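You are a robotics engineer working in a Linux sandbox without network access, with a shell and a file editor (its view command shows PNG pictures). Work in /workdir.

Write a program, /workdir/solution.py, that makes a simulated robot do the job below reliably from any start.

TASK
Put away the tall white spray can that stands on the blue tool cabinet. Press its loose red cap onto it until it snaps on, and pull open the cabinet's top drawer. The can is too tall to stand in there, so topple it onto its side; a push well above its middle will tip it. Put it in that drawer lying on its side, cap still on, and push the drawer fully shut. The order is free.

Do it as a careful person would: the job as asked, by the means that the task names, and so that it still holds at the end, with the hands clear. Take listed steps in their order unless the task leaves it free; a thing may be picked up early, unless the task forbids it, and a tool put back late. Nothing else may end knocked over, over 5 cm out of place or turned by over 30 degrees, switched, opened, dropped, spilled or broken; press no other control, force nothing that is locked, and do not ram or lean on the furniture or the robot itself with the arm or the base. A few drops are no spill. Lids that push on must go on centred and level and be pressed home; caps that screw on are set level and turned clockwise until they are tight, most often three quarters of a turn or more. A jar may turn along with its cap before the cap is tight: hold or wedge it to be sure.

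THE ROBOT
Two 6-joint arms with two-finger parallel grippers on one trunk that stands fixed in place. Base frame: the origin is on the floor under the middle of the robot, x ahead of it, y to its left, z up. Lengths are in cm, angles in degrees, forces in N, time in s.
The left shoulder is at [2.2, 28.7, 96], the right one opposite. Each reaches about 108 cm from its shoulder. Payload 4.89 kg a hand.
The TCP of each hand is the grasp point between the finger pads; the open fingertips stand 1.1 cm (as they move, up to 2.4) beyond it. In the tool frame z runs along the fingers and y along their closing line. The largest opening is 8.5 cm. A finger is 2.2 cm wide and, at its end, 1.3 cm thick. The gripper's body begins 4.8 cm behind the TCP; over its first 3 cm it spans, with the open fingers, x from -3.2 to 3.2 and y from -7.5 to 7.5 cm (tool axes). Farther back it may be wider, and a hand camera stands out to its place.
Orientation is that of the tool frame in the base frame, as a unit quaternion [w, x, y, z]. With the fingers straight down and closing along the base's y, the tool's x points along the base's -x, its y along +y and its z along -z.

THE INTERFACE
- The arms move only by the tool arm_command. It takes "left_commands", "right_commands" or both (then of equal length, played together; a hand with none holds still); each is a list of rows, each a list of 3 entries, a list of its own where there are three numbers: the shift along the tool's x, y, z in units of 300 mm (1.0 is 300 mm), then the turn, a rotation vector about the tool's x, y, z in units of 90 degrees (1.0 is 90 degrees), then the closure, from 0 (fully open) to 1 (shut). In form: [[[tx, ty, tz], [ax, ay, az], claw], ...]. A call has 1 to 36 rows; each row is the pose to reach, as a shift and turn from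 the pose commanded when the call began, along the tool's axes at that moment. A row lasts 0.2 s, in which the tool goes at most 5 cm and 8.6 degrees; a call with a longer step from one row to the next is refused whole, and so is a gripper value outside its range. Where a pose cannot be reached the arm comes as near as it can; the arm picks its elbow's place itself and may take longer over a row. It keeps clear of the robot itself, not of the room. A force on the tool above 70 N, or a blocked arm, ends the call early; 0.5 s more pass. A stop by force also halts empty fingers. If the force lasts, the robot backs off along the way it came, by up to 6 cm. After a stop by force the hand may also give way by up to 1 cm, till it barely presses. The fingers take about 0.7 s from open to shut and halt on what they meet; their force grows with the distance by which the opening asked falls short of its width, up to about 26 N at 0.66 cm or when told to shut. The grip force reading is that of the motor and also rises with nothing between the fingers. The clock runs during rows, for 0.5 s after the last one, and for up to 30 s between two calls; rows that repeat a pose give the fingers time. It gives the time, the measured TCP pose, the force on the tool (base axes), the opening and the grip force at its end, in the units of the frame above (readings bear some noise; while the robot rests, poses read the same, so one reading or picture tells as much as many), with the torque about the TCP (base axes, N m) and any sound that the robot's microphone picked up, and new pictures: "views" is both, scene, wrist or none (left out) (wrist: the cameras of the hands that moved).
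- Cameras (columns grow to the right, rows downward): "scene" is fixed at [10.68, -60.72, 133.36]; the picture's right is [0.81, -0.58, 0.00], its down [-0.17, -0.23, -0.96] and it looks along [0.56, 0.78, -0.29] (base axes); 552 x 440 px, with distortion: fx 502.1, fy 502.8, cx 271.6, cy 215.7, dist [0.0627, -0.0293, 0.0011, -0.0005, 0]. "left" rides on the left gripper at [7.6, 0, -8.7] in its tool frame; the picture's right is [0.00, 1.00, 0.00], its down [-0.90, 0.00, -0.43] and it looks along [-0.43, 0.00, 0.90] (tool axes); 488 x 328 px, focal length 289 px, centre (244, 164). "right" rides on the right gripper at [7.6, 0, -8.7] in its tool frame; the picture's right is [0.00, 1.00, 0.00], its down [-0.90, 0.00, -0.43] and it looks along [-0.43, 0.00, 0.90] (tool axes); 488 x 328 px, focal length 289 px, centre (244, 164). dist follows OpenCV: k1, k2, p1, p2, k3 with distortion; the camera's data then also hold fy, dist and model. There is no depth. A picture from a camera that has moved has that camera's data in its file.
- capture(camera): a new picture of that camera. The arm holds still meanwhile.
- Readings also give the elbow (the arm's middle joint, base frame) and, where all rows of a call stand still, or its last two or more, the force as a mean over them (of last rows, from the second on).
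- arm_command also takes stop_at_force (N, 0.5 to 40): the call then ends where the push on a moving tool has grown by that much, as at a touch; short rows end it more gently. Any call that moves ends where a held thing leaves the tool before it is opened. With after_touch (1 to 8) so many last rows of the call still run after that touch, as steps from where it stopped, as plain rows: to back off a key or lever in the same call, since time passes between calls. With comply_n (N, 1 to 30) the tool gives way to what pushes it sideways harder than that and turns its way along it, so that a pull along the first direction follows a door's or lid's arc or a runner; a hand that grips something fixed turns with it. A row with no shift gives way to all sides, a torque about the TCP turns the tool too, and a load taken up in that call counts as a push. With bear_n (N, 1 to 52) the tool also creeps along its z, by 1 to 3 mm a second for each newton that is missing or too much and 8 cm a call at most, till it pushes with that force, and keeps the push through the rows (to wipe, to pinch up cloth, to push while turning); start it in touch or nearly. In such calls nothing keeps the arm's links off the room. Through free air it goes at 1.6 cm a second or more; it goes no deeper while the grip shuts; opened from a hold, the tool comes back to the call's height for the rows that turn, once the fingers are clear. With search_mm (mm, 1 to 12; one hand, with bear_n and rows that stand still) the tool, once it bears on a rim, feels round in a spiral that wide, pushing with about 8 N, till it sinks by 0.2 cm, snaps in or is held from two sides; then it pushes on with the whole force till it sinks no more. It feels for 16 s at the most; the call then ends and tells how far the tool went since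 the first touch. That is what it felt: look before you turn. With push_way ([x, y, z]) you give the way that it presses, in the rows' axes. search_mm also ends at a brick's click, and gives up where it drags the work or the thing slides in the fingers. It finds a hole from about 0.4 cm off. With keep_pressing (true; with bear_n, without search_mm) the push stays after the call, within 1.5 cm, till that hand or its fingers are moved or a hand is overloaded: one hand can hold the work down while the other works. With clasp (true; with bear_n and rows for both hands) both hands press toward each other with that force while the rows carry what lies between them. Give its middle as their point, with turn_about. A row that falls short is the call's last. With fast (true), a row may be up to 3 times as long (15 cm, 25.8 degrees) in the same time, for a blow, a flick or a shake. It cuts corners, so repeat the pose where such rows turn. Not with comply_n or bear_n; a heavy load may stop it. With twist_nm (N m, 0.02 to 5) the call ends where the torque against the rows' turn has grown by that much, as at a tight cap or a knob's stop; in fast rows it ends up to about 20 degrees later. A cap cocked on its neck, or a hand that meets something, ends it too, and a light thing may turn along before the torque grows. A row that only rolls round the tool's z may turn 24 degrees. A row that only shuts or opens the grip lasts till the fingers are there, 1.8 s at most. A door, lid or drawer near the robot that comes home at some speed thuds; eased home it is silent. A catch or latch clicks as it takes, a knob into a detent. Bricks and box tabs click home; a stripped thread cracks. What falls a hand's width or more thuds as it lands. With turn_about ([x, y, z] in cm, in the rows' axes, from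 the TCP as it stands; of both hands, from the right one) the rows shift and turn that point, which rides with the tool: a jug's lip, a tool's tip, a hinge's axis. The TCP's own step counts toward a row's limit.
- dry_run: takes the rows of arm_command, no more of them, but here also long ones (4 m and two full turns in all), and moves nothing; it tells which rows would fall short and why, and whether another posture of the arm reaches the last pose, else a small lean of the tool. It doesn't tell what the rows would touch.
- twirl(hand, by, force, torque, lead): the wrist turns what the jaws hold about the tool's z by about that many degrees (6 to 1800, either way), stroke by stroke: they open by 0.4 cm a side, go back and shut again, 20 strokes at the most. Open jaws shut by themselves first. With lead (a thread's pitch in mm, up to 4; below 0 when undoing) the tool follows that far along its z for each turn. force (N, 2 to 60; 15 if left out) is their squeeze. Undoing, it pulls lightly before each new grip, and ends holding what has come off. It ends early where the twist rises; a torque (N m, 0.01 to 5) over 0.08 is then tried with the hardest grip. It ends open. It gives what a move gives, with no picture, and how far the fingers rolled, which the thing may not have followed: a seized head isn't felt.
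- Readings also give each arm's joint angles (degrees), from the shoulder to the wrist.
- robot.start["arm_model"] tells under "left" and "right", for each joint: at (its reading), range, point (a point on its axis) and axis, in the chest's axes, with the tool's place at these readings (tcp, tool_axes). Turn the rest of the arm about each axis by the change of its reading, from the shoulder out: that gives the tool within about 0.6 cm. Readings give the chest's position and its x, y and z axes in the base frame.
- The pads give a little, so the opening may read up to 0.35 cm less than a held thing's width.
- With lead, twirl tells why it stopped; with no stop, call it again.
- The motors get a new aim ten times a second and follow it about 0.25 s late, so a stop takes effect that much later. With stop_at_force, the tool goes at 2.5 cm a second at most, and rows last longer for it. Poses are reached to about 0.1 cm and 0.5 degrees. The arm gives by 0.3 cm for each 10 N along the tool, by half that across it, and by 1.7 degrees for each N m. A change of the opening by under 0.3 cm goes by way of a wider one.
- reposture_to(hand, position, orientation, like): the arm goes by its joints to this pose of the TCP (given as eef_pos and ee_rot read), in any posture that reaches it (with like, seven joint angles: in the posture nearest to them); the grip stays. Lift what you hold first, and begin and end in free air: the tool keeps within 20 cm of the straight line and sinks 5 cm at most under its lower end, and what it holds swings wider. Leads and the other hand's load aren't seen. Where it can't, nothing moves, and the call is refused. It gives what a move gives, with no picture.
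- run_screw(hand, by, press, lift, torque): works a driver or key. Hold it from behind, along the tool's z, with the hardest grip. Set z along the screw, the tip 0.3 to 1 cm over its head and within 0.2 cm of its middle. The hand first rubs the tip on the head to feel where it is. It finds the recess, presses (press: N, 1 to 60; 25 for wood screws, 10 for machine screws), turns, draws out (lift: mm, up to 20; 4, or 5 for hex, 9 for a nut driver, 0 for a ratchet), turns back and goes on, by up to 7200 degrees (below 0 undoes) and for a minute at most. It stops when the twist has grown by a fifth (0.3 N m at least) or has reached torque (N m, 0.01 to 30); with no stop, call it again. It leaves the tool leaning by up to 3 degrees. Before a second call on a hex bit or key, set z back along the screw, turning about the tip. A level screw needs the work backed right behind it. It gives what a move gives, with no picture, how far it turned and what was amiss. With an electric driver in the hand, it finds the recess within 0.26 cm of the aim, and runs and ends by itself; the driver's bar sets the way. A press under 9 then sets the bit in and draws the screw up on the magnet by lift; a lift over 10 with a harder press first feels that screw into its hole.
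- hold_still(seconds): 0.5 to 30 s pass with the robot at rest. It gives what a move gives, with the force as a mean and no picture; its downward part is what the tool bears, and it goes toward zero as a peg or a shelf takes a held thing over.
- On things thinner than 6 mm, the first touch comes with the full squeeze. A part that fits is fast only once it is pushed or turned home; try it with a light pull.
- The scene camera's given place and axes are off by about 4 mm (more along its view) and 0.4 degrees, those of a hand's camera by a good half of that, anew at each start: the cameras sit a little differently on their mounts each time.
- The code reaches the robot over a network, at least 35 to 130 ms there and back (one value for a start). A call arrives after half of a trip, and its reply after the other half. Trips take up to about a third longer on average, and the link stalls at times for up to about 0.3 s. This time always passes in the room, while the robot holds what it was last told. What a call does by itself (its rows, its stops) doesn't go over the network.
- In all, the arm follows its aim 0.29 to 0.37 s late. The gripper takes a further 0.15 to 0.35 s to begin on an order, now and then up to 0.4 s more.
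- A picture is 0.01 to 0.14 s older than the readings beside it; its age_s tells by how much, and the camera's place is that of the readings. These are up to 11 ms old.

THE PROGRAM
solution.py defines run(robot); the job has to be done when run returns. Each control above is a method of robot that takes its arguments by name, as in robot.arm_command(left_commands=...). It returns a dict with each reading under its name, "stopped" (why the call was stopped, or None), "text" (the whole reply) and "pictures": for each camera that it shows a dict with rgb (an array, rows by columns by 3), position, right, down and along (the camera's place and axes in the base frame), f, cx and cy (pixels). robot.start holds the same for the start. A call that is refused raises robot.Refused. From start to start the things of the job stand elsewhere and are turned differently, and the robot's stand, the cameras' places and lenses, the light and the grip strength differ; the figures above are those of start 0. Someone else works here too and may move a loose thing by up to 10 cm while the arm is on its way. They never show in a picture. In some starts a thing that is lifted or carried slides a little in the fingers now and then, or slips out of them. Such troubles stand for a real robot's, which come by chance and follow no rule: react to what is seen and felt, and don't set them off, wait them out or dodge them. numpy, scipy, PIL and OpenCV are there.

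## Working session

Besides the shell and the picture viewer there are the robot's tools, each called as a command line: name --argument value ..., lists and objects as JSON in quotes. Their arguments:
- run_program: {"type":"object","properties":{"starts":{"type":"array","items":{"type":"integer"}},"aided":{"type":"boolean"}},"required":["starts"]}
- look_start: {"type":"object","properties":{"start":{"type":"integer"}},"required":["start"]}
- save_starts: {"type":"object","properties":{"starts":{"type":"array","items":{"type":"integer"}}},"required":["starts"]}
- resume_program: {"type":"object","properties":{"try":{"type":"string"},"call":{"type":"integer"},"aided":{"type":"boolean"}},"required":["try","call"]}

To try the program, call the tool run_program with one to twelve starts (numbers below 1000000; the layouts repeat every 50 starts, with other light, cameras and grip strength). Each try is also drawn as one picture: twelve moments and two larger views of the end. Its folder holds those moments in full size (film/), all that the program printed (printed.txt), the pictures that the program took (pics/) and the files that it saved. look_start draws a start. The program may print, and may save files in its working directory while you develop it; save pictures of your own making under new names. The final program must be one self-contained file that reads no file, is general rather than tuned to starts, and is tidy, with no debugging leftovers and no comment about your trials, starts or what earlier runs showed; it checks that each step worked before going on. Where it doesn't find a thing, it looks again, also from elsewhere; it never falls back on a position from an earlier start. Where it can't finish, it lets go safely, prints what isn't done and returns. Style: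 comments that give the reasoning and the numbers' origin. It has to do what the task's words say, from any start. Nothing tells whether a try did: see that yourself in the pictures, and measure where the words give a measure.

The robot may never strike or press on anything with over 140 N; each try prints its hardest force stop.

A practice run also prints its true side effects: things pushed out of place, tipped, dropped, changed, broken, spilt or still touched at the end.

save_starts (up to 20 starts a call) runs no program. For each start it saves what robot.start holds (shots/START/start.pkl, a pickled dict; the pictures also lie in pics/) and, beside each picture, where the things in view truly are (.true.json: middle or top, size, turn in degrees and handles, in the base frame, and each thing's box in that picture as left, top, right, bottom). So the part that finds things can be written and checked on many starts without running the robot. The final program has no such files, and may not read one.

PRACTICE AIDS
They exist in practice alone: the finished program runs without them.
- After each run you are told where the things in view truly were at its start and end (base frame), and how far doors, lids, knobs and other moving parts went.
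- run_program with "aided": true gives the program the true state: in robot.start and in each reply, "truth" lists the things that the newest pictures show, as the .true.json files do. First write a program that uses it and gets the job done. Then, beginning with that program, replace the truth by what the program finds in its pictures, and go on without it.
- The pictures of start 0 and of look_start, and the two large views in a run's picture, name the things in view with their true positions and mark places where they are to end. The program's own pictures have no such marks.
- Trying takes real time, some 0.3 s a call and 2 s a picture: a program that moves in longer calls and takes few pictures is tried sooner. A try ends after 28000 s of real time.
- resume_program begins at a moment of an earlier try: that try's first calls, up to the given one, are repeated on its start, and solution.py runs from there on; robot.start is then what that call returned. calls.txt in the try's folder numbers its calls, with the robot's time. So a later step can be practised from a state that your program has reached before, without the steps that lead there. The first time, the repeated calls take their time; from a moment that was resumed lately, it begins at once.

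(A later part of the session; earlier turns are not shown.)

```bash
cd /workdir; cat src/p3_arm.py src/p4_plan.py
```

```text
# ---------------------------------------------------------------------------- the arms

# Link lengths, from the joints' points in robot.start["arm_model"].
UPPER_ARM, FOREARM, WRIST_SIDE, WRIST_LINK, HAND_LENGTH = 42.5, 39.2, 13.4, 10.0, 24.2
# The joints' ranges less about 6 degrees; the elbow also keeps off the stretched-out pose.
JOINT_LOW = np.array([-164, -89, 16, -60, -164, -169])
JOINT_HIGH = np.array([164, 106, 158, 267, 164, 169])
OPEN = 8.5
# 0.7 cm under the things' width gives the full squeeze. Fingers told to shut altogether
# would wedge a can that has slipped against its support, and that pops its cap off.
GRIP = 2 * RADIUS - 0.7
CAMERA = np.array([7.6, 0.0, -8.7])     # in the tool frame; it looks 25 degrees past the fingers
ARM_BALLS = 16          # the first so many balls of an arm's model are its links, not its hand


def hand_balls(opening):
    """Balls (x, y, z, radius) in the tool frame that cover the gripper and its camera."""
    tip, inner = tip_reach(opening), opening / 2
    finger = [(0, inner + 0.65, tip - 1.0, 1.25), (0, inner + 0.65, tip - 2.7, 1.3),
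              (0, inner + 1.2, tip - 4.8, 1.9), (0, 3.2 + inner / 2.5, -6.5, 2.7),
              (0, 3.8, -9.5, 2.9)]
    body = [(0, 0, -8.5, 3.7), (0, 0, -12.5, 4.3), (0, 0, -17.5, 4.4),
            (8.2, 0, -9.8, 2.4), (5.0, 0, -11.0, 2.0), (-4.6, 0, -10.0, 2.8)]
    return np.array(finger + [(x, -y, z, r) for x, y, z, r in finger] + body, float)


class Arm:
    """One arm: its geometry, its readings and the calls that move it."""

    def __init__(self, robot, hand, sounds):
        self.robot, self.hand = robot, hand
        self.sounds = sounds        # all that the robot has heard, in order
        self.mirror = np.array([1.0, 1.0 if hand == "left" else -1.0, 1.0])
        self.base = (np.array(robot.start["arm_model"][hand]["point"][0])
                     + robot.start["chest position"])
        self.reading = robot.start
        self.aim = self.pose        # the pose commanded last, from which the rows count
        self.width = OPEN           # the opening commanded last
        self.load = None            # the Thing in the fingers, in the tool frame
        self.source = None          # the pose at which that was picked up
        self.home = None            # joints at which the arm waits and looks

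    # Geometry. The formulas are those of the left arm; the right is its mirror image.

    def solve(self, tcp, tool, flipped=False):
        """The six joint angles for poses (any leading shape), and which are within range."""
        ahead = tool[..., 2] * self.mirror
        wrist = (tcp - self.base) * self.mirror - HAND_LENGTH * ahead
        spread = np.maximum(np.hypot(wrist[..., 0], wrist[..., 1]), WRIST_SIDE)
        swing = np.degrees(np.arctan2(wrist[..., 1], wrist[..., 0]) + np.arcsin(WRIST_SIDE / spread))
        radial, outward = heading(swing), heading(swing + 90)
        sign = -1 if flipped else 1
        bend = sign * np.arccos(np.clip(-(ahead * outward).sum(axis=-1), -1, 1))
        link = sign * unit(np.cross(ahead, outward))
        end = wrist - WRIST_LINK * link
        out, up = (end * radial).sum(axis=-1), end[..., 2]
        cosine = np.clip((out ** 2 + up ** 2 - UPPER_ARM ** 2 - FOREARM ** 2)
                         / (2 * UPPER_ARM * FOREARM), -1, 1)
        elbow = np.arccos(cosine)
        lift = np.arctan2(out, up) - np.arctan2(FOREARM * np.sin(elbow), UPPER_ARM + FOREARM * cosine)
        pitch = lift + elbow - np.arctan2(-link[..., 2], (link * radial).sum(axis=-1))
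        across = tool[..., 0] * self.mirror
        roll = np.arctan2((np.cross(link, across) * ahead).sum(axis=-1), -(link * across).sum(axis=-1))
        joints = np.degrees(np.stack([-np.radians(swing), lift, elbow, pitch, bend, roll], axis=-1))
        joints[..., 3] = (joints[..., 3] + 76) % 360 - 76
        # The wrist is singular where its bend is 0.
        usable = ((joints > JOINT_LOW) & (joints < JOINT_HIGH)).all(axis=-1) & (abs(joints[..., 4]) > 25)
        return joints, usable

    def chain(self, joints):
        """For rows of joint angles: TCPs, tool axes and the centres of the links' balls."""
        _, lift, elbow, pitch, bend, roll = np.radians(joints).T[..., None]
        radial, outward = heading(-joints[:, 0]), heading(90 - joints[:, 0])
        knee = UPPER_ARM * (np.sin(lift) * radial + np.cos(lift) * UP)
        end = knee + FOREARM * (np.sin(lift + elbow) * radial + np.cos(lift + elbow) * UP)
        link = np.cos(lift + elbow - pitch) * radial - np.sin(lift + elbow - pitch) * UP
        ahead = np.sin(bend) * np.cross(outward, link) - np.cos(bend) * outward
        across = (np.sin(roll) * np.cross(ahead, link) - np.cos(roll) * link) * self.mirror
        side = -WRIST_SIDE * outward
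        wrist = end + side + WRIST_LINK * link
        centres = ([0 * knee] + [side + k * knee for k in (0, 0.25, 0.5, 0.75, 1)]
                   + [knee + k * (end - knee) for k in (0, 0.2, 0.4, 0.6, 0.8, 1)]
                   + [end + side / 2, end + side - 2 * link, wrist - 2 * ahead, wrist + 2 * ahead])
        tcp = (wrist + HAND_LENGTH * ahead) * self.mirror + self.base
        ahead = ahead * self.mirror
        tool = np.stack([across, np.cross(ahead, across), ahead], axis=-1)
        return tcp, tool, np.stack(centres, axis=1) * self.mirror + self.base

    def balls(self, joints, opening, load=None):
        """Centres and radii of balls that cover the arm, its hand and what that holds."""
        tcp, tool, centres = self.chain(joints)
        radii = [8.0, 7.5, 6.5, 6.5, 6.5, 7.0, 7.0, 5.5, 5.0, 5.0, 5.0, 6.0, 5.0, 5.5, 5.5, 5.0]
        hand = hand_balls(opening)
        if load is not None:
            # Balls 0.5 cm wider than the thing reach nearly to the edges of its ends.
            heights = np.linspace(2.3, load.shape.length - 2.3, int(load.shape.length // 3))
            hand = np.vstack([hand] + [[*load.at(h), RADIUS + 0.5] for h in heights])
        riding = tcp[:, None] + np.einsum("nij,kj->nki", tool, hand[:, :3])
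        return np.concatenate([centres, riding], axis=1), np.r_[radii, hand[:, 3]]

    # Readings.

    def call(self, control, **arguments):
        reply = getattr(self.robot, control)(**arguments)
        for line in reply["text"].splitlines():
            if line.startswith("heard:"):
                self.sounds += line[6:].replace(",", " ").split()
        return reply

    @property
    def pose(self):
        w, x, y, z = self.reading[self.hand + "_ee_rot"]
        return (np.array(self.reading[self.hand + "_eef_pos"], float),
                Rotation.from_quat([x, y, z, w]).as_matrix())

    @property
    def flipped(self):
        return self.reading[self.hand + "_joint angles"][5] < 0

    @property
    def joints(self):
        return self.solve(*self.aim, self.flipped)[0]

    @property
    def opening(self):
        return self.reading[self.hand + "_opening"]

    def held(self):
        """The load in the base frame."""
        tcp, tool = self.pose
        return Thing(self.load.shape, tcp + tool @ self.load.foot, tool @ self.load.axis)

    def note_load(self, thing):
        tcp, tool = self.pose
        self.load = Thing(thing.shape, (thing.foot - tcp) @ tool, thing.axis @ tool)

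    def look(self):
        picture = self.call("capture", camera=self.hand)["pictures"][self.hand]
        return View(picture, *self.pose, self.opening)

    def weigh(self):
        """The mean downward force on the tool."""
        self.reading = self.call("hold_still", seconds=1.5)
        return -self.reading[self.hand + "_contact_force"][2]

    # Motion.

    def move(self, poses, step=4.5, touch=None):
        """Go straight from pose to pose, `step` cm a row.

        With `touch` the move ends where the push has grown by that force, and the result
        tells whether it did. Any other early end is a Setback.
        """
        rows, (tcp, tool) = [], self.aim
        for next_tcp, next_tool in poses:
            spin = Rotation.from_matrix(tool.T @ next_tool).as_rotvec()
            count = max(1, math.ceil(max(np.linalg.norm(next_tcp - tcp) / step,
                                         np.degrees(np.linalg.norm(spin)) / 8.3)))
            rows += [(tcp + k * (next_tcp - tcp), tool @ Rotation.from_rotvec(k * spin).as_matrix())
                     for k in np.arange(1, count + 1) / count]
            tcp, tool = next_tcp, next_tool
        for first in range(0, len(rows), 36):
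            if self.send(rows[first:first + 36], touch):
                return True
        return False

    def commands(self, rows):
        tcp, tool = self.aim
        return {self.hand + "_commands": [
            [((p - tcp) @ tool / 30).tolist(),
             (Rotation.from_matrix(tool.T @ axes).as_rotvec(degrees=True) / 90).tolist(),
             1 - self.width / OPEN] for p, axes in rows]}

    def can_follow(self, rows):
        """Ask the robot, which knows its own body better than the balls do."""
        sample = rows[::-1][::math.ceil(len(rows) / 36)][::-1]
        return "fall short" not in self.call("dry_run", **self.commands(sample))["text"]

    def send(self, rows, touch):
        options = {"stop_at_force": touch} if touch else {}
        self.reading = self.call("arm_command", **self.commands(rows), **options)
        stopped = self.reading["stopped"]
        miss = np.linalg.norm(self.pose[0] - rows[-1][0])
        twist = np.degrees(Rotation.from_matrix(self.pose[1].T @ rows[-1][1]).magnitude())
        # After a stop the commanded pose is where the tool got to. In free air, counting on
        # from the reading also takes out whatever small errors have gathered.
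        free = np.linalg.norm(self.reading[self.hand + "_contact_force"]) < 6
        astray = (free and (miss > 0.4 or twist > 1.2)) or miss > 2.0 or twist > 5
        self.aim = self.pose if stopped or astray else rows[-1]
        if self.load is not None and self.opening < GRIP + 0.2:
            self.load = None
            raise Setback("the load has slipped out of the fingers")
        if stopped and not (touch and "as much as was asked" in stopped):
            raise Setback(f"the {self.hand} arm stopped: {stopped}")
        if not stopped and (miss > 2.0 or twist > 5):
            raise Setback(f"the {self.hand} arm fell short of its pose")
        return bool(stopped)

    def shift(self, vector, step=4.5, touch=None):
        return self.move([(self.aim[0] + vector, self.aim[1])], step, touch)

    def jaws(self, width):
        self.width = width
        self.move([self.aim])

    def reposture(self, joints):
        """Go by the joints, which alone can take the wrist through its singular pose."""
        tcp, tool, _ = self.chain(joints[None])
        x, y, z, w = Rotation.from_matrix(tool[0]).as_quat().tolist()
        self.reading = self.call("reposture_to", hand=self.hand, position=tcp[0].tolist(),
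                                 orientation=[w, x, y, z], like=np.insert(joints, 2, 0.0).tolist())
        self.aim = self.pose
        if self.reading["stopped"] or np.abs(self.joints - joints).max() > 10:
            raise Setback(f"the {self.hand} arm did not reach its other posture")


# ---------------------------------------------------------------------------- planning

ENOUGH = 0.8            # the least clearance that is accepted: twice the cameras' error
AMPLE = 4.0             # more clearance than this earns nothing
STAND_OFF = 9.0         # the hand looks from this far behind a grip, its tips clear of the thing
FAR = 500.0


def furniture(cabinet):
    """The cabinet as boxes (u from, u to, v from, v to, z from, z to)."""
    half, back, face = MAT_HALF + RIM_WIDTH, MAT_DEPTH + RIM_WIDTH, FRONT_U - cabinet.drawn
    return np.array([
        (FRONT_U, back, -half, half, 0, MAT_Z),
        (FRONT_U, 0, -half, half, 0, RIM_Z), (MAT_DEPTH, back, -half, half, 0, RIM_Z),
        (0, back, -half, -MAT_HALF, 0, RIM_Z), (0, back, MAT_HALF, half, 0, RIM_Z),
        (LIP_U, 0, -half, half, 0, DRAWER_Z - 1.8),                     # the lower handles
        (LIP_U - cabinet.drawn, face, -half, half, LIP_Z - LIP_HEIGHT / 2, DRAWER_TOP),
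        (face, face + 2.0, -half, half, DRAWER_Z - 1.6, DRAWER_TOP),    # the drawer's front
        (face, 0, -half, half, DRAWER_Z - 1.6, DRAWER_Z),
        (face, 0, -half, -DRAWER_HALF, DRAWER_Z, DRAWER_TOP),
        (face, 0, DRAWER_HALF, half, DRAWER_Z, DRAWER_TOP)])


# The arms keep near the cabinet: a wall stands behind it, another 48 cm to its left and a
# shelf 35 cm to its right. These boxes, in the cabinet's frame, leave 2 cm or more to spare.
SURROUNDINGS = np.array([(47, FAR, -FAR, FAR, 0, FAR), (-FAR, FAR, 78, FAR, 0, FAR),
                         (-3, FAR, -FAR, -67, 0, FAR)])
# The robot's trunk, in the base frame: the platform on which the arms stand, and its mast.
TRUNK = np.array([(-15, 16, -62, 62, 0, 80), (-14, -5, -3, 3, 0, FAR)])


def drawer_middle(cabinet):
    """Where a lying can is midway between the drawer's front panel and the cabinet's face."""
    return cabinet.place(FRONT_U + 1.0 - cabinet.drawn / 2, 0, DRAWER_Z + RADIUS)


def lift_of(thing):
    """How high a thing is carried.

    A standing thing that slides in the fingers lands on its foot if it is carried low. A
    lying can must drop free instead: dragged against the rim, it would lose its cap.
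    """
    return 5.0 if thing.lying else 2.5


def boxes_gap(points, boxes):
    points = points[..., None, :]
    return box_gap(np.maximum(boxes[:, ::2] - points, points - boxes[:, 1::2])).min(axis=-1)


def balls_gap(centres, radii, other_centres, other_radii):
    spans = np.linalg.norm(centres[:, :, None] - other_centres[:, None], axis=-1)
    return (spans - radii[:, None] - other_radii).min(axis=(1, 2))


@dataclass
class Carry:
    """A way to move a thing: the tool's poses where it takes it and where it leaves it."""
    score: float
    arm: Arm
    pick: tuple
    place: tuple
    rise: float         # from this high over the place the hand comes straight down


class Planner:
    """What is known of the scene, and the search for poses and paths that keep clear of it."""

    def __init__(self, arms):
        self.arms = arms
        self.cabinet = None
        self.things = []

    def clearance(self, arm, joints, opening, ignore=(), load=None, cabinet=None):
        """For rows of joint angles: the room between the arm and everything else."""
        centres, radii = arm.balls(joints, opening, load)
        other = next(a for a in self.arms if a is not arm)
        other_centres, other_radii = other.balls(other.joints[None], OPEN)
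        hand = slice(ARM_BALLS, None)
        # The balls overstate the robot's own parts, hence the allowance for those.
        gaps = [balls_gap(centres[:, 3:], radii[3:], other_centres, other_radii) + 1.0,
                balls_gap(centres[:, hand], radii[hand], centres[:, :11], radii[:11]) + 2.5,
                (boxes_gap(centres[:, 6:], TRUNK) - radii[6:]).min(axis=1) + 1.0]
        cabinet = cabinet or self.cabinet
        if cabinet:
            local = cabinet.local(centres[:, 3:])
            # The furniture stays put and is known to 0.3 cm, so room to it counts double.
            gaps.append(2 * (boxes_gap(local, furniture(cabinet)) - radii[3:]).min(axis=1))
            gaps.append((boxes_gap(local, SURROUNDINGS) - radii[3:]).min(axis=1))
        gaps += [(thing.distance(centres[:, 8:]) - radii[8:]).min(axis=1)
                 for thing in self.things if thing not in ignore]
        return np.min(gaps, axis=0)

    def rate(self, arm, stages, opening, ignore=(), load=None, flipped=False, cabinet=None):
        """Score candidates, given as stages of (TCPs, tools); -inf where one is unusable."""
        solved = [arm.solve(tcps, tools, flipped) for tcps, tools in stages]
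        joints = np.array([j for j, _ in solved])
        usable = np.all([ok for _, ok in solved], axis=0)
        usable &= np.ptp(joints, axis=0).max(axis=1) < 120      # no joint passes its end
        room = np.where(usable, AMPLE, -np.inf)
        for stage in joints:
            left = room >= ENOUGH
            if left.any():
                gaps = self.clearance(arm, stage[left], opening, ignore, load, cabinet)
                room[left] = np.minimum(room[left], gaps)
        stretch = np.maximum(35 - joints[..., 2].min(axis=0), 0) / 20
        return np.where(room >= ENOUGH, room - stretch - abs(joints[0, :, 5]) / 400, -np.inf)

    def free_ground(self, points, ignore):
        """From points on the mat or the drawer's floor to its edge or the nearest other thing."""
        u, v, z = np.moveaxis(self.cabinet.local(points), -1, 0)
        gaps = list(np.where(z > DRAWER_TOP, [u, MAT_DEPTH - u, MAT_HALF - abs(v)],
                             [FRONT_U - u, u - FRONT_U - 2 + self.cabinet.drawn, DRAWER_HALF - abs(v)]))
        gaps += [thing.distance(points + 2 * UP) for thing in self.things if thing not in ignore]
        return np.min(gaps, axis=0)

    def rate_grips(self, arm, thing, grips):
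        """Score grips, each a (TCP, tool, cost), with the way in and the first lift."""
        tcps, tools, costs = (np.array(column) for column in zip(*grips))
        backs = [(tcps - k * STAND_OFF * tools[..., 2], tools) for k in (0, 0.5, 1)]
        return self.rate(arm, backs + [(tcps + lift_of(thing) * UP, tools)], OPEN, [thing]) - costs

    def best_grip(self, thing, grips, arms):
        """The score, arm and pose of the best of the grips."""
        best = (-np.inf, None, None)
        for arm in arms:
            scores = self.rate_grips(arm, thing, grips)
            if scores.max() > best[0]:
                best = (scores.max(), arm, grips[scores.argmax()][:2])
        return best

    def carry(self, thing, grips, spots, costs, ignore=(), rise=3.0, pitched=False):
        """The best Carry of the thing to one of the spots, or None.

        A spot is where the thing's middle shall be; the hand comes down on it from `rise`
        above. With `pitched` the hand also turns by a right angle about its closing line,
        from slanting one way to slanting the other.
        """
        turns = np.arange(-180.0, 180, 15)
        spins = np.array([turn(UP, angle) for angle in turns])
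        best = None
        for arm in self.arms:
            picks, tried = self.rate_grips(arm, thing, grips), set()
            for g in np.argsort(-picks):
                if picks[g] == -np.inf or (best and picks[g] <= best.score):
                    break
                tcp, tool, grip_cost = grips[g]
                # Grips that differ only by their yaw leave the same places open.
                kind = tuple(np.round(np.r_[tool[2], thing.axis @ tool], 2))
                if kind in tried:
                    continue
                tried.add(kind)
                pitch = turn(tool[:, 1], -math.copysign(90, tool[2, 0])) if pitched else np.eye(3)
                motions = np.tile(spins @ pitch, (len(spots), 1, 1))
                ends = np.repeat(spots, len(spins), axis=0) + motions @ (tcp - thing.middle)
                axes = motions @ tool
                load = Thing(thing.shape, (thing.foot - tcp) @ tool, thing.axis @ tool)
                away = [(ends - k * STAND_OFF * axes[..., 2], axes) for k in (0, 0.5, 1)]
                places = np.minimum(
                    self.rate(arm, away, OPEN, [thing, *ignore]),
                    self.rate(arm, [(ends + k * UP, axes) for k in (2.5, rise)], 2 * RADIUS,
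                              [thing, *ignore], load))
                places -= np.repeat(costs, len(spins)) + np.tile(abs(turns), len(spots)) / 300
                # What is laid down shall lie along the cabinet's front: so the can has room in
                # the drawer, and lands flat should it slip as it crosses the edge.
                places -= 2 * abs(motions @ thing.axis @ self.cabinet.axes[:, 0])
                p = places.argmax()
                score = min(picks[g], places[p] - grip_cost)
                if score > (best.score if best else -np.inf):
                    best = Carry(score, arm, (tcp, tool), (ends[p], axes[p]), rise)
        return best

    def push(self, can, foot):
        """The best way to topple the can if it stood at the foot: (score, arm, way, tool).

        The can needs a free lane to fall in and a place where it can be picked up again.
        """
        yaws = np.arange(-180.0, 180, 10)
        ways = heading(yaws)
        # It turns about its far edge, so its top lands a radius and a length away. The
        # lane widens by 8 degrees a side for a crooked fall.
        lengths = np.linspace(5.0, CAN_HEIGHT + 1.0, 6)
        lanes = self.free_ground(foot + lengths[:, None, None] * ways, [can])
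        lanes = (lanes - RADIUS - 0.14 * lengths[:, None]).min(axis=0)
        yaws, ways, lanes = yaws[lanes > 0.5], ways[lanes > 0.5], lanes[lanes > 0.5]
        best = (-np.inf, None, None, None)
        if len(yaws) == 0:
            return best
        # The foot skids back a little, which leaves the grip 9 cm along the lane.
        grips = foot + 9.0 * ways + (RADIUS - 0.3) * UP
        regrip = np.full(len(yaws), -np.inf)
        for arm, about, tilt in product(self.arms, (0, 180), (0, 15, -15)):
            tools = np.array([tool_axes(yaw + about, tilt) for yaw in yaws])
            stages = [(grips - k * STAND_OFF * tools[..., 2], tools) for k in (0, 1)]
            regrip = np.maximum(regrip, self.rate(arm, stages, OPEN, [can]) - abs(tilt) / 30)
        for arm, (about, tilt) in product(self.arms, ((0, 0), (0, 15), (0, 30), (180, 0), (180, -15))):
            tools = np.array([tool_axes(yaw + about, tilt) for yaw in yaws])
            above, start, end = push_poses(foot, ways, tools)
            stages = [(p, tools) for p in (start, (start + end) / 2, end, end + 3 * UP)]
            scores = np.minimum(self.rate(arm, stages, PUSH_WIDTH, [can]),
                                self.rate(arm, [(above, tools)], OPEN, [can]))
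            scores = np.min([scores, regrip, lanes], axis=0) - abs(tilt) / 100 - about / 600
            k = scores.argmax()
            if scores[k] > best[0]:
                best = (scores[k], arm, ways[k], tools[k])
        return best

    def viewpoint(self, arms, target, wanted):
        """An arm and its pose for a look at the target, about the wanted angle off plumb."""
        yaw = self.cabinet.yaw
        choices = list(product(range(-60, 61, 20), (8, 18, 28, 38, 48), (46, 40, 34)))
        tools = np.array([tool_axes(yaw + about, slant - 20) for about, slant, _ in choices])
        eyes = np.array([target - distance * tool_axes(yaw + about, slant)[:, 2]
                         for about, slant, distance in choices])
        tcps = eyes - tools @ CAMERA
        costs = np.array([abs(about) / 40 + abs(slant - wanted) / 15 - distance / 10
                          for about, slant, distance in choices])
        # The fingers stay above the can's height, wherever that may stand.
        costs[tcps[:, 2] < MAT_Z + CAN_HEIGHT + 4] = np.inf
        for arm in arms:
            scores = self.rate(arm, [(tcps, tools)], OPEN) - costs
            if scores.max() > -np.inf:
                return arm, (tcps[scores.argmax()], tools[scores.argmax()])
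        return None, None

    def at_height(self, arm, joints, height):
        """Joints for the same tool axes at the height, nearer the base if out of reach."""
        (tcp,), (tool,), _ = arm.chain(joints[None])
        inward = unit((arm.base - tcp) * [1, 1, 0])
        spots = tcp + np.array([0, 3, 6, 10, 15])[:, None] * inward + (height - tcp[2]) * UP
        found, usable = arm.solve(spots, np.tile(tool, (5, 1, 1)), joints[4] < 0)
        usable &= abs(found - joints).max(axis=1) < 120
        return found[usable.argmax()] if usable.any() else joints

    def sidesteps(self, arm, joints, spacing):
        """Joints for the same tool axes 5 cm aside, in directions so many degrees apart."""
        (tcp,), (tool,), _ = arm.chain(joints[None])
        ways = heading(np.arange(0.0, 360, spacing))
        steps, usable = arm.solve(tcp + 5 * ways, np.tile(tool, (len(ways), 1, 1)), joints[4] < 0)
        return steps[usable & (abs(steps - joints).max(axis=1) < 60)]

    def exits(self, arm, joints, opening):
        """The joints themselves and, in a tight place, those of a step to its roomiest side."""
        steps = self.sidesteps(arm, joints, 20)
        if len(steps) == 0 or self.clearance(arm, joints[None], opening, load=arm.load) > AMPLE / 2:
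            return [joints]
        room = sum(self.clearance(arm, joints + k * (steps - joints), opening, load=arm.load)
                   for k in (0.3, 0.6, 1))
        return [joints, steps[room.argmax()]]

    def routes(self, arm, start, goal, opening):
        """Direct, bowed to a side, or up, across and down; a load may go part of the way low."""
        for out, into in product(self.exits(arm, start, opening), self.exits(arm, goal, opening)):
            yield [start, out, into, goal]
            if arm.load is not None:
                for via in self.sidesteps(arm, (out + into) / 2, 90):
                    yield [start, out, via, into, goal]
            heights = arm.chain(np.array([out, into]))[0][:, 2]
            shares = (0,) if arm.load is None else (0, 0.4, 0.65)
            for share, extra in product(shares, (0, 2, 5, 9, 14, 20, 28)):
                low = self.at_height(arm, out + share * (into - out), heights[0])
                up, down = (self.at_height(arm, j, heights.max() + extra) for j in (low, into))
                middles = [[up, down], [up], [down]]
                if arm.home is not None and arm.load is None and not arm.flipped:
                    middles.append([up, arm.home, down])
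                for middle in middles:
                    yield [start, out, low, *middle, into, goal]

    def detours(self, arm, start, goal):
        """Routes through random postures, for when an elbow has to get round something."""
        height = arm.chain(np.array([start, goal]))[0][:, 2].max() + 5
        up, down = (self.at_height(arm, joints, height) for joints in (start, goal))
        for offset in np.random.default_rng(0).normal(size=(120, 6)) * [15, 10, 10, 10, 8, 0]:
            via = np.clip((up + down) / 2 + offset, JOINT_LOW, JOINT_HIGH)
            yield [start, via, goal]
            yield [start, up, via, down, goal]

    def path(self, arm, goal):
        """Rows of poses from where the arm is to the goal's joints, clear of the scene.

        An empty hand keeps well away from everything, since things may have been moved. A
        load stays low, where a slip does the least harm.
        """
        start, loaded = arm.joints, arm.load is not None
        wanted, opening = (2.5, 2 * RADIUS) if loaded else (2 * AMPLE, arm.width)
        ends = self.clearance(arm, np.array([start, goal]), opening, load=arm.load)
        least = min(ENOUGH, ends.min() - 0.3)
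        for routes in (self.routes(arm, start, goal, opening), self.detours(arm, start, goal)):
            clear = {}
            for route in routes:
                joints = spaced(arm, route)
                room = self.clearance(arm, joints, opening, load=arm.load)
                if room.min() >= least:
                    fall = np.maximum(arm.chain(joints)[0][:, 2] - MAT_Z - 5, 0) if loaded else 0
                    cost = (2 * np.maximum(wanted - room, 0) ** 2 + 0.25 * fall + 1).sum()
                    clear[round(cost, 2)] = joints
            for cost in sorted(clear)[:8]:
                rows = list(zip(*arm.chain(clear[cost])[:2]))
                if arm.can_follow(rows):
                    return rows
        raise Setback(f"no clear path for the {arm.hand} arm")


def spaced(arm, route):
    """Joints along a route, at most 4.4 cm and 8 degrees apart: a row may be 5 and 8.6."""
    rows, fine = [], np.linspace(0, 1, 25)
    for start, end in zip(route, route[1:]):
        if abs(end - start).max() < 0.1:
            continue
        tcps, tools, _ = arm.chain(start + fine[:, None] * (end - start))
        cosines = (np.einsum("nij,nij->n", tools[1:], tools[:-1]) - 1) / 2
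        turns = np.degrees(np.arccos(np.clip(cosines, -1, 1)))
        shifts = np.linalg.norm(np.diff(tcps, axis=0), axis=1)
        effort = np.r_[0, np.cumsum(np.maximum(shifts / 4.4, turns / 8))]
        marks = np.linspace(0, effort[-1], math.ceil(effort[-1]) + 1)[1:]
        rows += list(start + np.interp(marks, effort, fine)[:, None] * (end - start))
    return np.array(rows or [route[-1]])


# The can is pushed with the fingers a little apart: their two edges cradle it like a V and
# keep it from veering. They touch it 6 cm above its middle, where it tips and does not slide.
PUSH_WIDTH = 2.5
PUSH_HEIGHT = 14.8


def push_poses(foot, way, tool):
    """The TCP for the last look, at the start of the push and at its end."""
    front = tip_reach(PUSH_WIDTH) * tool[..., 2] + 1.1 * way       # 1.1: half a finger's width
    contact = foot + PUSH_HEIGHT * UP - (RADIUS - 0.25) * way - front
    start = contact - 2.0 * way
    # At that height the can reaches its tipping lean after 6.5 cm.
    return start + 6.0 * UP, start, contact + 8.5 * way
```

```bash
cd /workdir; cat src/p5_job.py
```

```text
# ---------------------------------------------------------------------------- the job

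YAWS = np.arange(-180, 180, 15)
TILTS = (0, 15, 25, 35, 42)
HANDLE_WIDTH = 5.5      # opening on the way to the handle: 1.5 cm to spare above and below
LEAST_DRAWN = 21.0      # the open hand is 15 cm wide and the drawer's front 2 cm thick
HOVER = NOZZLE - SEAT + 1.5     # so far over its seat the cap clears the nozzle by 1.5 cm


def upright_grips(thing):
    """Grips on a standing thing. A slight tilt is best: the camera then sees beneath it.

    The cap is held so that it reaches below the fingertips; the can as deep as the palm
    allows, which begins 4.8 cm behind the TCP.
    """
    tcp = thing.at({CAP: 3.0, BARE: NOZZLE - 4.2, CAPPED: CAN_HEIGHT - 2.2}[thing.shape])
    return [(tcp, tool_axes(yaw, tilt), abs(tilt - 15) / 50) for yaw, tilt in product(YAWS, TILTS)]


def lying_grips(thing, height):
    """Grips across a lying can at a height over its foot; a lean is only for reach or room."""
    tcp = thing.at(height) - 0.6 * UP      # which leaves the tips 1 cm over the mat
    return [(tcp, turn(thing.axis, lean) @ tool_axes(yaw_of(thing.axis) + about, tilt),
             (abs(tilt) + 2 * abs(lean)) / 40)
            for about, tilt, lean in product((0, 180), (0, 10, -10, 20, -20), (0, 12, -12))]


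def slanting_grips(thing):
    """Grips from which a quarter turn of the hand brings the thing's top upward."""
    slants = (45, 35, 55, 25)
    if thing.lying:
        tools = [tool_axes(yaw_of(thing.axis) + about, sign * slant)
                 for (about, sign), slant in product(((180, 1), (0, -1)), slants)]
    else:
        tools = [tool_axes(yaw, sign * slant) for yaw, sign, slant in product(YAWS, (1, -1), slants)]
    # A little short of the cap's middle, the fingertips clear the mat before and after.
    centre = thing.middle if thing.shape is CAP else thing.at(NOZZLE - 5.0)
    return [(centre - 0.6 * tool[:, 2], tool, abs(tool[2, 2] + 0.7)) for tool in tools]


def lowest_edge(tool):
    """From the TCP to the lowest edge of the shut fingertips, which are 2.2 cm wide."""
    return tip_reach(0) * tool[..., 2] + 1.1 * ramp(-tool[..., 2:, 0], 0, 0.1) * tool[..., 0]


class Job:
    def __init__(self, robot):
        self.robot = robot
        self.sounds = []
        self.arms = [Arm(robot, hand, self.sounds) for hand in HANDS]
        self.plan = Planner(self.arms)
        self.can = self.cap = None
        self.glimpses = []      # close views that did not show what was expected
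        self.stowed = self.shut = False

    @property
    def cabinet(self):
        return self.plan.cabinet

    @property
    def snapped(self):
        """The cap snaps as it goes on and pops as it comes off."""
        return [sound for sound in self.sounds if sound in ("snap", "pop")][-1:] == ["snap"]

    # Getting about.

    def travel(self, arm, pose):
        joints, usable = arm.solve(*pose, arm.flipped)
        if not usable:
            raise Setback(f"a pose is out of the {arm.hand} arm's reach")
        # A load may slide down in the fingers and drag, so it is carried slowly and by feel.
        touch = None if arm.load is None else 6
        met = arm.move(self.plan.path(arm, joints), touch=touch)
        if not met and np.linalg.norm(arm.pose[0] - pose[0]) > 0.4:
            met = arm.move([pose], touch=touch)
        if met:
            arm.source = None
            arm.jaws(GRIP)      # the stop has halted the fingers, which may be empty by now
            raise Setback("the load has met something on its way")

    def go_home(self, arm):
        if arm.flipped:
            self.flip_wrist(arm, arm.home)
        arm.width = OPEN
        if abs(arm.joints - arm.home).max() > 2:
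            arm.move(self.plan.path(arm, arm.home))

    def flip_wrist(self, arm, goal):
        """Change between the usual wrist posture and the flipped one, on the way to the goal.

        A level hand at the handle needs the flipped one: in the usual one the forearm would
        dip onto the robot's platform. The change is made high up in front of the cabinet.
        """
        options = []
        for x, y, z, yaw, roll in product((30, 38), (8, 16), (122, 130), (0, 25), (90, -90)):
            spot = np.array([x, y, z]) * arm.mirror
            level, usable = arm.solve(spot, tool_axes(-yaw * arm.mirror[1], 90) @ turn(UP, roll), True)
            flipped_end = arm.joints if arm.flipped else goal
            if usable and level[5] * flipped_end[5] > 0:
                sweep = np.linspace(arm.home, level, 20)
                room = min(self.plan.clearance(arm, sweep, OPEN).min(), 3 * AMPLE)
                options.append((room - abs(level - flipped_end).max() / 50, room, level))
        for _, room, level in sorted(options, key=lambda option: -option[0])[:5]:
            if room < ENOUGH:
                continue
            try:
                if arm.flipped:
                    arm.move(self.plan.path(arm, level))
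                arm.reposture(arm.home if arm.flipped else level)
                return
            except self.robot.Refused:
                continue
        raise Setback(f"the {arm.hand} wrist cannot change its posture")

    # Looking.

    def locate_cabinet(self):
        """Look ahead with both hands, from above the height of anything on the cabinet."""
        views = []
        for yaw, tilt in ((0, 14), (0, 0), (25, 20), (-25, 20)):
            for arm in self.arms:
                self.travel(arm, (np.array([46.0, 16.0, 136.0]) * arm.mirror, tool_axes(yaw, tilt)))
            views += [arm.look() for arm in self.arms]
            self.plan.cabinet = find_cabinet(views)
            if self.cabinet:
                break
        else:
            raise Setback("the cabinet was not found")
        self.recognise(views, [])
        # Each arm waits as far to its side as the room allows, looking at the mat.
        for arm in self.arms:
            spots = np.array([(38, y, 137.0) for y in (30, 26, 22, 18)]) * arm.mirror
            centre = self.cabinet.place(MAT_DEPTH / 2, 6 * arm.mirror[1], MAT_Z)
            tools = np.array([tool_axes(yaw_of(centre - spot), 22) for spot in spots])
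            joints, _ = arm.solve(spots, tools)
            room = self.plan.clearance(arm, joints, OPEN)
            arm.home = joints[np.minimum(room, AMPLE).argmax()]

    def recognise(self, on_top, into_drawer):
        """Find the can, the cap if it is loose, the dish and the bottle; tell if all are there."""
        cabinet, known = self.cabinet, {thing.shape: thing for thing in self.plan.things}
        places = [(on_top, mat_spots(cabinet, 1.3)), (into_drawer, drawer_spots(cabinet, 1.3))]

        def best(finder, hiders, places):
            thing = max((finder([view.past(filter(None, hiders)) for view in views], spots)
                         for views, spots in places if views), key=lambda fit: fit.score)
            return thing if thing.score > SURE else None

        # A bystander that is hidden just now is kept where it was seen last.
        bottle, dish = (best(lambda views, spots: search(views, shape, spots), [], places[:1])
                        or known.get(shape) for shape in (BOTTLE, DISH))
        can = best(lambda views, spots: find_can(views, spots, [dish] if dish else []), [bottle], places)
        capped = can is not None and can.shape is CAPPED
        # The cap keeps the way up that the hand felt or gave it; a dropped one counts as upright.
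        axis = known[CAP].axis if CAP in known else UP
        cap = None if capped else best(lambda views, spots: find_cap(views, spots, axis), [bottle, can], places)
        self.can, self.cap = can, cap
        self.plan.things = list(filter(None, (can, cap, dish, bottle)))
        return len(self.plan.things) == (3 if capped else 4)

    def survey(self):
        """Look over the mat from both homes, and from other places if something is missing."""
        for arm in self.arms:
            self.go_home(arm)
        on_top, into_drawer = [arm.look() for arm in self.arms] + self.glimpses, []
        self.glimpses = []
        if self.recognise(on_top, into_drawer):
            return
        cabinet = self.cabinet
        for v, arm in ((-12, self.arms[0]), (12, self.arms[1])):
            targets = [(on_top, cabinet.place(MAT_DEPTH / 2, v, MAT_Z), 0)]
            if cabinet.drawn > 5:
                # First straight down; then at a slant, which sees under the cabinet's top.
                targets.insert(0, (into_drawer, drawer_middle(cabinet), 50 * len(into_drawer)))
            for views, target, slant in targets:
                _, pose = self.plan.viewpoint([arm], target, slant)
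                if pose is not None:
                    self.travel(arm, pose)
                    views.append(arm.look())
                    self.go_home(arm)
                    if self.recognise(on_top, into_drawer):
                        return

    def check_drawer(self, arm):
        """Look down on the drawer, with this arm if it can, and measure how far it is out."""
        viewer, pose = self.plan.viewpoint([arm, *self.arms], drawer_middle(self.cabinet), 0)
        if pose is None:
            raise Setback("there is no place from which to look into the drawer")
        if viewer is not arm:
            self.go_home(arm)
        viewer.width = OPEN
        self.travel(viewer, pose)
        view = viewer.look()
        drawn = measure_drawer(view, self.cabinet)
        if drawn is not None and abs(drawn - self.cabinet.drawn) > 1.0:
            self.cabinet.drawn = max(drawn, 0.0)
        return view

    def look_again(self, arm, thing):
        """Refit the thing from close by; someone may have moved it meanwhile."""
        view = arm.look()
        found = find_again(view, thing, self.plan.things)
        if found is None:
            self.glimpses = [view]
            raise Setback("a thing is not as it was seen")
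        return found

    # Handling.

    def aim_at(self, arm, thing, pose):
        """Go before the planned grip and correct it by a last look: the thing, the pose."""
        tcp, tool = pose
        self.travel(arm, (tcp - STAND_OFF * tool[:, 2], tool))
        found = self.look_again(arm, thing)
        spin = turn(UP, yaw_of(found.axis) - yaw_of(thing.axis)) if thing.lying else np.eye(3)
        return found, (found.middle + spin @ (tcp - thing.middle), spin @ tool)

    def grip(self, arm, pose):
        tcp, tool = pose
        arm.move([(tcp - STAND_OFF * tool[:, 2], tool)])
        if arm.width != OPEN:
            arm.jaws(OPEN)
        if arm.move([pose], 1.0, touch=6):
            raise Setback("the fingers met something on the way to their grip")
        arm.jaws(GRIP)
        if abs(arm.opening - 2 * RADIUS) > 0.4:
            raise Setback(f"the grip is {arm.opening:.1f} cm wide, not {2 * RADIUS:.1f}")

    def feel_top(self, arm, cap, tool):
        """Tell whether the shut fingertips meet a top in the middle of the standing cap."""
        tcp = cap.at(CAP_HEIGHT) - lowest_edge(tool)
        arm.jaws(0.0)
        arm.move([(tcp + 1.5 * UP, tool)], 2.0)
        closed = arm.move([(tcp - 1.5 * UP, tool)], 0.3, touch=3)
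        arm.move([(tcp + 3 * UP, tool)], 2.0)
        return closed

    def pick(self, arm, thing, pose):
        """Take the thing and lift it a little."""
        found, pose = self.aim_at(arm, thing, pose)
        if thing.shape is CAP and thing.upright and not self.feel_top(arm, found, pose[1]):
            self.plan.things[self.plan.things.index(thing)] = found.reversed()
            raise Setback("the cap stands upside down")
        self.grip(arm, pose)
        # The closing jaws have centred the thing between them.
        tcp, tool = arm.pose
        found.foot = found.foot - tool[:, 1] * ((found.middle - tcp) @ tool[:, 1])
        arm.note_load(found)
        arm.source = arm.aim
        self.plan.things.remove(thing)
        arm.shift(lift_of(found) * UP, 1.5)

    def set_down(self, arm, pose, rise=3.0):
        """Bring the load over the pose, lower it till it touches, let go and back out."""
        tcp, tool = pose
        self.travel(arm, (tcp + rise * UP, tool))
        if not (arm.move([(tcp + 2 * UP, tool)], 1.0, touch=4) or arm.shift(-4 * UP, 0.3, touch=4)):
            raise Setback("nothing took the load where it was to be set down")
        self.plan.things.append(arm.held())
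        self.release(arm)

    def release(self, arm):
        arm.load = None
        arm.jaws(OPEN)
        arm.shift(-STAND_OFF * arm.aim[1][:, 2], 2.5)

    def carry(self, thing, carry):
        self.pick(carry.arm, thing, carry.pick)
        self.set_down(carry.arm, carry.place, carry.rise)

    def roomy_spots(self, thing):
        """Places on the mat for the thing, with costs: roomy, near an arm and near by."""
        spots = mat_spots(self.cabinet, 3.0, 8.0)
        room = np.minimum(self.plan.free_ground(spots, [thing]), 13)
        reach = np.min([np.linalg.norm(spots - arm.base, axis=1) for arm in self.arms], axis=0)
        costs = ((13 - room) / 3 + np.maximum(reach - 68, 0) / 6
                 + np.linalg.norm(spots - thing.spot, axis=1) / 30)
        best = np.argsort(costs)[:8]
        return spots[best], costs[best] - costs.min()

    def move_over(self, thing, spots, costs):
        """Stand an upright thing on one of the spots."""
        carry = self.plan.carry(thing, upright_grips(thing), spots + thing.shape.length / 2 * UP, costs)
        if carry is None:
            raise Setback("there is no way to move a thing to a better place")
        self.carry(thing, carry)
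        print(f"The {thing.shape.name} is moved to a place with more room.")

    def turn_up(self, thing):
        """Stand a lying thing up, or lay an upside-down cap on its side to begin with."""
        spots, costs = self.roomy_spots(thing)
        height = thing.shape.length / 2 if thing.lying else RADIUS
        carry = self.plan.carry(thing, slanting_grips(thing), spots + height * UP, costs, pitched=True)
        if carry is not None:
            self.carry(thing, carry)
            print(f"The {thing.shape.name} is turned a quarter towards upright.")
        elif thing.lying:
            self.roll_clear(thing)
        else:
            raise Setback("the upside-down cap cannot be gripped")

    def roll_clear(self, thing):
        """Roll a lying thing away from what keeps the fingers from it, by stroking its top."""
        side = np.cross(thing.axis, UP)
        way = max((side, -side), key=lambda w: self.plan.free_ground(thing.spot + 5 * w, [thing]))
        tools = np.array([tool_axes(yaw_of(thing.axis) + about, tilt)
                          for tilt, about in product((0, 15, -15), (0, 180))])
        # It rolls half as far as the fingers go, and so stays under their 2.6 cm of tip.
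        tcps = thing.at(min(BALANCE, thing.shape.length / 2)) + RADIUS * UP - 0.8 * way - lowest_edge(tools)
        for arm in self.arms:
            stages = [(tcps + offset, tools) for offset in (0, 4 * way, 6 * UP)]
            scores = self.plan.rate(arm, stages, 0.0, [thing]) - np.arange(6) / 4
            if scores.max() > -np.inf:
                break
        else:
            raise Setback(f"the lying {thing.shape.name} cannot be reached")
        tcp, tool = tcps[scores.argmax()], tools[scores.argmax()]
        self.travel(arm, (tcp + 7 * UP, tool))
        tcp = tcp + self.look_again(arm, thing).middle - thing.middle
        arm.jaws(0.0)
        arm.move([(tcp + 2 * UP, tool)], 2.0)
        if arm.shift(-3 * UP, 0.3, touch=3):
            tcp = arm.aim[0] - 0.15 * UP        # which presses with about 5 N
            arm.move([(tcp, tool), (tcp + 3.6 * way, tool), (tcp + 5 * way + 2 * UP, tool)], 1.2)
        arm.shift(6 * UP)
        print(f"The {thing.shape.name} is rolled clear.")

    # The steps.

    def open_drawer(self):
        """Pinch the handle from above and below with a level hand, and pull."""
        cabinet, options = self.cabinet, []
        outward = -cabinet.axes[:, 0]
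        choices = list(product((-10, 0, 10), range(-40, 41, 10), (90, -90)))
        tools = np.array([tool_axes(cabinet.yaw + yaw, 90) @ turn(UP, roll) for _, yaw, roll in choices])
        # With the TCP at the lip the tips stay 0.7 cm short of the drawer's face.
        tcps = cabinet.place(LIP_U - 0.1 - cabinet.drawn, np.array([c[0] for c in choices]), LIP_Z)
        costs = np.array([abs(v) / 20 + abs(yaw) / 30 for v, yaw, _ in choices])
        shut = Cabinet(cabinet.origin, cabinet.yaw)
        for arm, drawn in product(self.arms, (26, 24, 22)):
            pull = drawn - cabinet.drawn
            stages = [(tcps + k * outward, tools) for k in (5, pull / 2 + 5, pull, pull + 4)]
            stages.append((tcps + (pull + 4) * outward + 10 * UP, tools))
            scores = self.plan.rate(arm, stages, HANDLE_WIDTH, flipped=True, cabinet=shut) - costs
            options.append((scores.max() + drawn / 4, arm, pull, scores.argmax()))
        score, arm, pull, k = max(options, key=lambda option: option[0])
        if score == -np.inf:
            raise Setback("neither hand can reach the drawer's handle")
        tcp, tool = tcps[k], tools[k]
        self.flip_wrist(arm, arm.solve(tcp, tool, True)[0])
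        arm.width = HANDLE_WIDTH
        self.travel(arm, (tcp + 5 * outward, tool))
        try:
            if arm.move([(tcp, tool)], 1.0, touch=8):
                raise Setback("the fingers met something at the handle")
            arm.jaws(0.0)
            if abs(arm.opening - LIP_HEIGHT) > 0.6:
                raise Setback("the handle is not between the fingers")
            # The catch yields at 10 N; more than 30 would be forcing it.
            stuck = arm.shift(pull * outward, 1.0, touch=30)
            cabinet.drawn += (arm.pose[0] - tcp) @ outward
            if stuck or abs(arm.opening - LIP_HEIGHT) > 0.6:
                raise Setback("the drawer did not follow the pull")
        finally:
            arm.jaws(HANDLE_WIDTH)
            arm.shift(4 * outward, 2.0)
        self.go_home(arm)
        self.check_drawer(arm)
        print(f"The drawer is open by {cabinet.drawn:.0f} cm.")

    def seat_cap(self):
        """Set the cap lightly on the can and let go, so that it settles level and centred."""
        cap, can = self.cap, self.can
        carry = self.plan.carry(cap, upright_grips(cap), can.at(SEAT + CAP_HEIGHT / 2)[None],
                                np.zeros(1), [can], HOVER)
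        if carry is None or carry.score < 0.5:
            # Whichever of the two is the harder to grip where it stands is moved.
            thing = min((can, cap), key=lambda t: self.plan.best_grip(t, upright_grips(t), self.arms)[0])
            self.move_over(thing, *self.roomy_spots(thing))
            return
        arm, (tcp, tool) = carry.arm, carry.place
        self.pick(arm, cap, carry.pick)
        self.travel(arm, (tcp + HOVER * UP, tool))
        view = arm.look()
        cap = fit_held(view, arm.held(), arm.pose[1])
        if cap.score < SURE:
            raise Setback("the cap is not seen in the fingers")
        arm.note_load(cap)
        view.hide(cap.hull(CAP.corners), 0.0)
        found = find_again(view, can, self.plan.things)
        if found is None:
            raise Setback("the can is not where it was seen")
        seated = found.at(SEAT) - tool @ arm.load.foot
        arm.move([(seated + HOVER * UP, tool)], 1.5)
        if not arm.move([(seated - 1.5 * UP, tool)], 0.3, touch=4):
            raise Setback("the cap did not meet the can")
        if arm.pose[0][2] > seated[2] + 2.0:
            arm.move([(seated + HOVER * UP, tool)], 1.5)
            raise Setback("the cap does not go down over the can's nozzle")
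        self.release(arm)
        self.can = Thing(CAPPED, found.foot, UP)
        self.plan.things[self.plan.things.index(can)] = self.can
        self.press_cap([arm])

    def press_cap(self, arms):
        """Press on the middle of the seated cap with the shut fingertips until it snaps."""
        _, arm, pose = self.plan.best_grip(self.can, upright_grips(self.can), arms)
        if arm is None:
            raise Setback("the cap on the can cannot be reached")
        can, pose = self.aim_at(arm, self.can, pose)
        tool = pose[1]
        tcp = can.at(CAN_HEIGHT) - lowest_edge(tool)
        arm.jaws(0.0)
        arm.move([(tcp + 2 * UP, tool)], 1.5)
        for force in (22, 35):      # it snaps at about 15 N
            arm.move([(tcp - 2 * UP, tool)], 0.3, touch=force)
            if self.snapped:
                break
        arm.move([(tcp + 4 * UP, tool)], 1.5)
        if not self.snapped:
            # No sound: a light pull tells, since the can weighs 2.7 N and the cap next to
            # nothing. It also frees a cocked cap, which is then set down afresh.
            self.grip(arm, pose)
            arm.shift(1.5 * UP, 0.5)
            if arm.weigh() > 1.5:
                self.sounds.append("snap")
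            arm.shift(-3 * UP, 0.3, touch=4)
            self.release(arm)
        if not self.snapped:
            raise Setback("the cap did not snap on")
        print("The cap is snapped on.")

    def pull_cap_off(self):
        """Draw a loose cap off the lying can, to put it on afresh."""
        _, arm, pose = self.plan.best_grip(self.can, lying_grips(self.can, SEAT + CAP_HEIGHT / 2), self.arms)
        if arm is None:
            self.roll_clear(self.can)
            return
        can, pose = self.aim_at(arm, self.can, pose)
        self.grip(arm, pose)
        arm.shift(0.3 * UP + 7 * can.axis, 1.0, touch=6)
        self.release(arm)
        self.plan.things.append(Thing(CAP, can.at(SEAT + 7), can.axis))
        # Should the next look still find it on, the can has come along: the cap holds.
        self.sounds.append("snap")

    def topple(self):
        can = self.can
        score, arm, way, tool = self.plan.push(can, can.foot)
        if score < 2.0:
            spots = mat_spots(self.cabinet, 4.0, 6.0)
            spots = spots[self.plan.free_ground(spots, [can]) > RADIUS + 2.5]
            spans = np.linalg.norm(spots - can.foot, axis=1)
            better = []
            for i in np.argsort(spans):
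                gain = self.plan.push(can, spots[i])[0]
                if gain > max(score + 1.0, 0.5):
                    better.append((spans[i] / 40 + AMPLE - gain, i))
                if sum(cost < 2.0 for cost, _ in better) >= 3:
                    break
            if better:
                costs, picked = zip(*sorted(better)[:4])
                self.move_over(can, spots[list(picked)], np.array(costs))
                return
        if arm is None:
            raise Setback("there is no room to topple the can")
        self.travel(arm, (push_poses(can.foot, way, tool)[0], tool))
        above, start, end = push_poses(self.look_again(arm, can).foot, way, tool)
        arm.width = PUSH_WIDTH
        arm.move([(above, tool)] * 4)       # the fingers close before they go down
        blocked = arm.move([(start, tool)], 1.0, touch=5) or arm.move([(end, tool)], 0.5, touch=8)
        if blocked:
            raise Setback("the push met more resistance than the can offers")
        self.plan.things.remove(can)
        arm.shift(3 * UP)
        print("The can is pushed over.")

    def stow(self):
        cabinet, can = self.cabinet, self.can
        across = np.array([0, -6, 6, -12, 12])
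        spots = drawer_middle(cabinet) + across[:, None] * cabinet.axes[:, 1]
        costs = abs(across) / 40 + np.linalg.norm(spots - can.middle, axis=1) / 40
        carry = self.plan.carry(can, lying_grips(can, BALANCE), spots, costs,
                                rise=MAT_Z - DRAWER_Z + lift_of(can))
        if carry is None:
            self.roll_clear(can)
            return
        self.carry(can, carry)
        can = find_can([self.check_drawer(carry.arm)], drawer_spots(cabinet, 1.3))
        self.stowed = can.shape is CAPPED and can.lying and can.score > SURE and self.snapped
        if not self.stowed:
            raise Setback("the can is not seen lying in the drawer with its cap on")
        print("The can lies in the drawer with its cap on.")

    def shut_drawer(self):
        """Push on the handle with the shut fingers until the drawer stands against its stop."""
        cabinet, options = self.cabinet, []
        inward = cabinet.axes[:, 0]
        choices = list(product((-12, -6, 0, 6, 12), (10, 20, 30)))
        tools = np.array([tool_axes(cabinet.yaw, tilt) for _, tilt in choices])
        # The fingertips' leading edge meets the middle of the lip.
        edges = tip_reach(0) * tools[..., 2] - 1.1 * tools[..., 0]
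        ends = cabinet.place(LIP_U, np.array([v for v, _ in choices]), LIP_Z - 0.2) - edges
        starts = ends - (cabinet.drawn + 3.0) * inward
        costs = np.array([abs(v) / 20 + tilt / 40 for v, tilt in choices])
        shut = Cabinet(cabinet.origin, cabinet.yaw)
        for arm in self.arms:
            stages = [(p, tools) for p in (starts + 8 * UP, starts, (starts + ends) / 2, ends - 3 * inward)]
            scores = self.plan.rate(arm, stages, 0.0, cabinet=shut) - costs
            options.append((scores.max(), arm, scores.argmax()))
        score, arm, k = max(options, key=lambda option: option[0])
        if score == -np.inf:
            raise Setback("neither hand can push the drawer")
        arm.width = 0.0
        self.travel(arm, (starts[k] + 8 * UP, tools[k]))
        if arm.move([(starts[k], tools[k])], 1.0, touch=6):
            raise Setback("the fingers met something in front of the drawer")
        # The drawer runs at under 4 N and draws itself in over the last 1.5 cm.
        touched = arm.move([(ends[k] + 1.5 * inward, tools[k])], 1.0, touch=12)
        cabinet.drawn = max((ends[k] - arm.pose[0]) @ inward, 0.0)
        arm.shift(-4 * inward, 2.0)
        arm.shift(8 * UP)
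        self.check_drawer(arm)
        self.shut = touched and cabinet.drawn < 1.0
        if not self.shut:
            self.stowed = False
            raise Setback(f"the drawer still stands out by {cabinet.drawn:.1f} cm")
        print("The drawer is shut.")

    def next_step(self):
        """Look at how things stand and do what is next.

        The drawer is opened first: it then catches whatever falls over the cabinet's front.
        """
        if self.cabinet is None:
            self.locate_cabinet()
        for arm in self.arms:
            self.go_home(arm)
        if self.stowed:
            return self.shut_drawer()
        if self.cabinet.drawn < LEAST_DRAWN:
            return self.open_drawer()
        self.survey()
        can, cap = self.can, self.cap
        if can is None:
            raise Setback("the can is not found")
        if can.shape is BARE:
            if cap is None:
                raise Setback("the cap is not found")
            self.sounds.clear()
        if can.upright and can.in_drawer:
            self.move_over(can, *self.roomy_spots(can))
        elif can.shape is CAPPED and can.lying and not self.snapped:
            self.pull_cap_off()
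        elif can.shape is CAPPED and can.lying:
            self.stowed = can.in_drawer
            if not self.stowed:
                self.stow()
        elif can.shape is CAPPED and self.snapped:
            self.topple()
        elif can.shape is CAPPED:
            self.press_cap(self.arms)
        elif can.lying:
            self.turn_up(can)
        elif not cap.upright:
            self.turn_up(cap)
        else:
            self.seat_cap()

    def let_go(self, arm):
        """After a setback: put a load back where it came from, and back the hand out."""
        if arm.load is not None and arm.source and self.attempt(self.set_down, arm, arm.source):
            return
        if arm.load is not None:
            # Straight down, then, onto whatever is there.
            arm.shift((DRAWER_Z + 2.5 - arm.aim[0][2]) * UP, 0.5, touch=4)
            self.release(arm)
        elif arm.pose[0][2] < MAT_Z + CAN_HEIGHT and not arm.flipped:
            if arm.width == GRIP:
                arm.jaws(OPEN)
            arm.shift(-5 * arm.aim[1][:, 2], 2.0)

    def attempt(self, action, *arguments):
        """Tell whether the action went without a setback."""
        try:
            action(*arguments)
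        except (Setback, self.robot.Refused) as trouble:
            print("Setback:", trouble)
            return False
        return True

    def left_to_do(self):
        steps = (("snapping the cap on", self.snapped or self.stowed),
                 ("laying the can in the drawer", self.stowed), ("shutting the drawer", self.shut))
        return [step for step, done in steps if not done]


def run(robot):
    job = Job(robot)
    setbacks = 0
    # Without mishaps the job takes five to seven steps; a dropped thing adds a few each time.
    for _ in range(40):
        if not job.attempt(job.next_step):
            setbacks += 1
            for arm in job.arms:
                job.attempt(job.let_go, arm)
        if job.shut or setbacks >= 10:
            break
    for arm in job.arms:
        if arm.home is not None:
            job.attempt(job.go_home, arm)
    undone = job.left_to_do()
    print("Not done: " + ", ".join(undone) + "." if undone else "The can is put away.")
```

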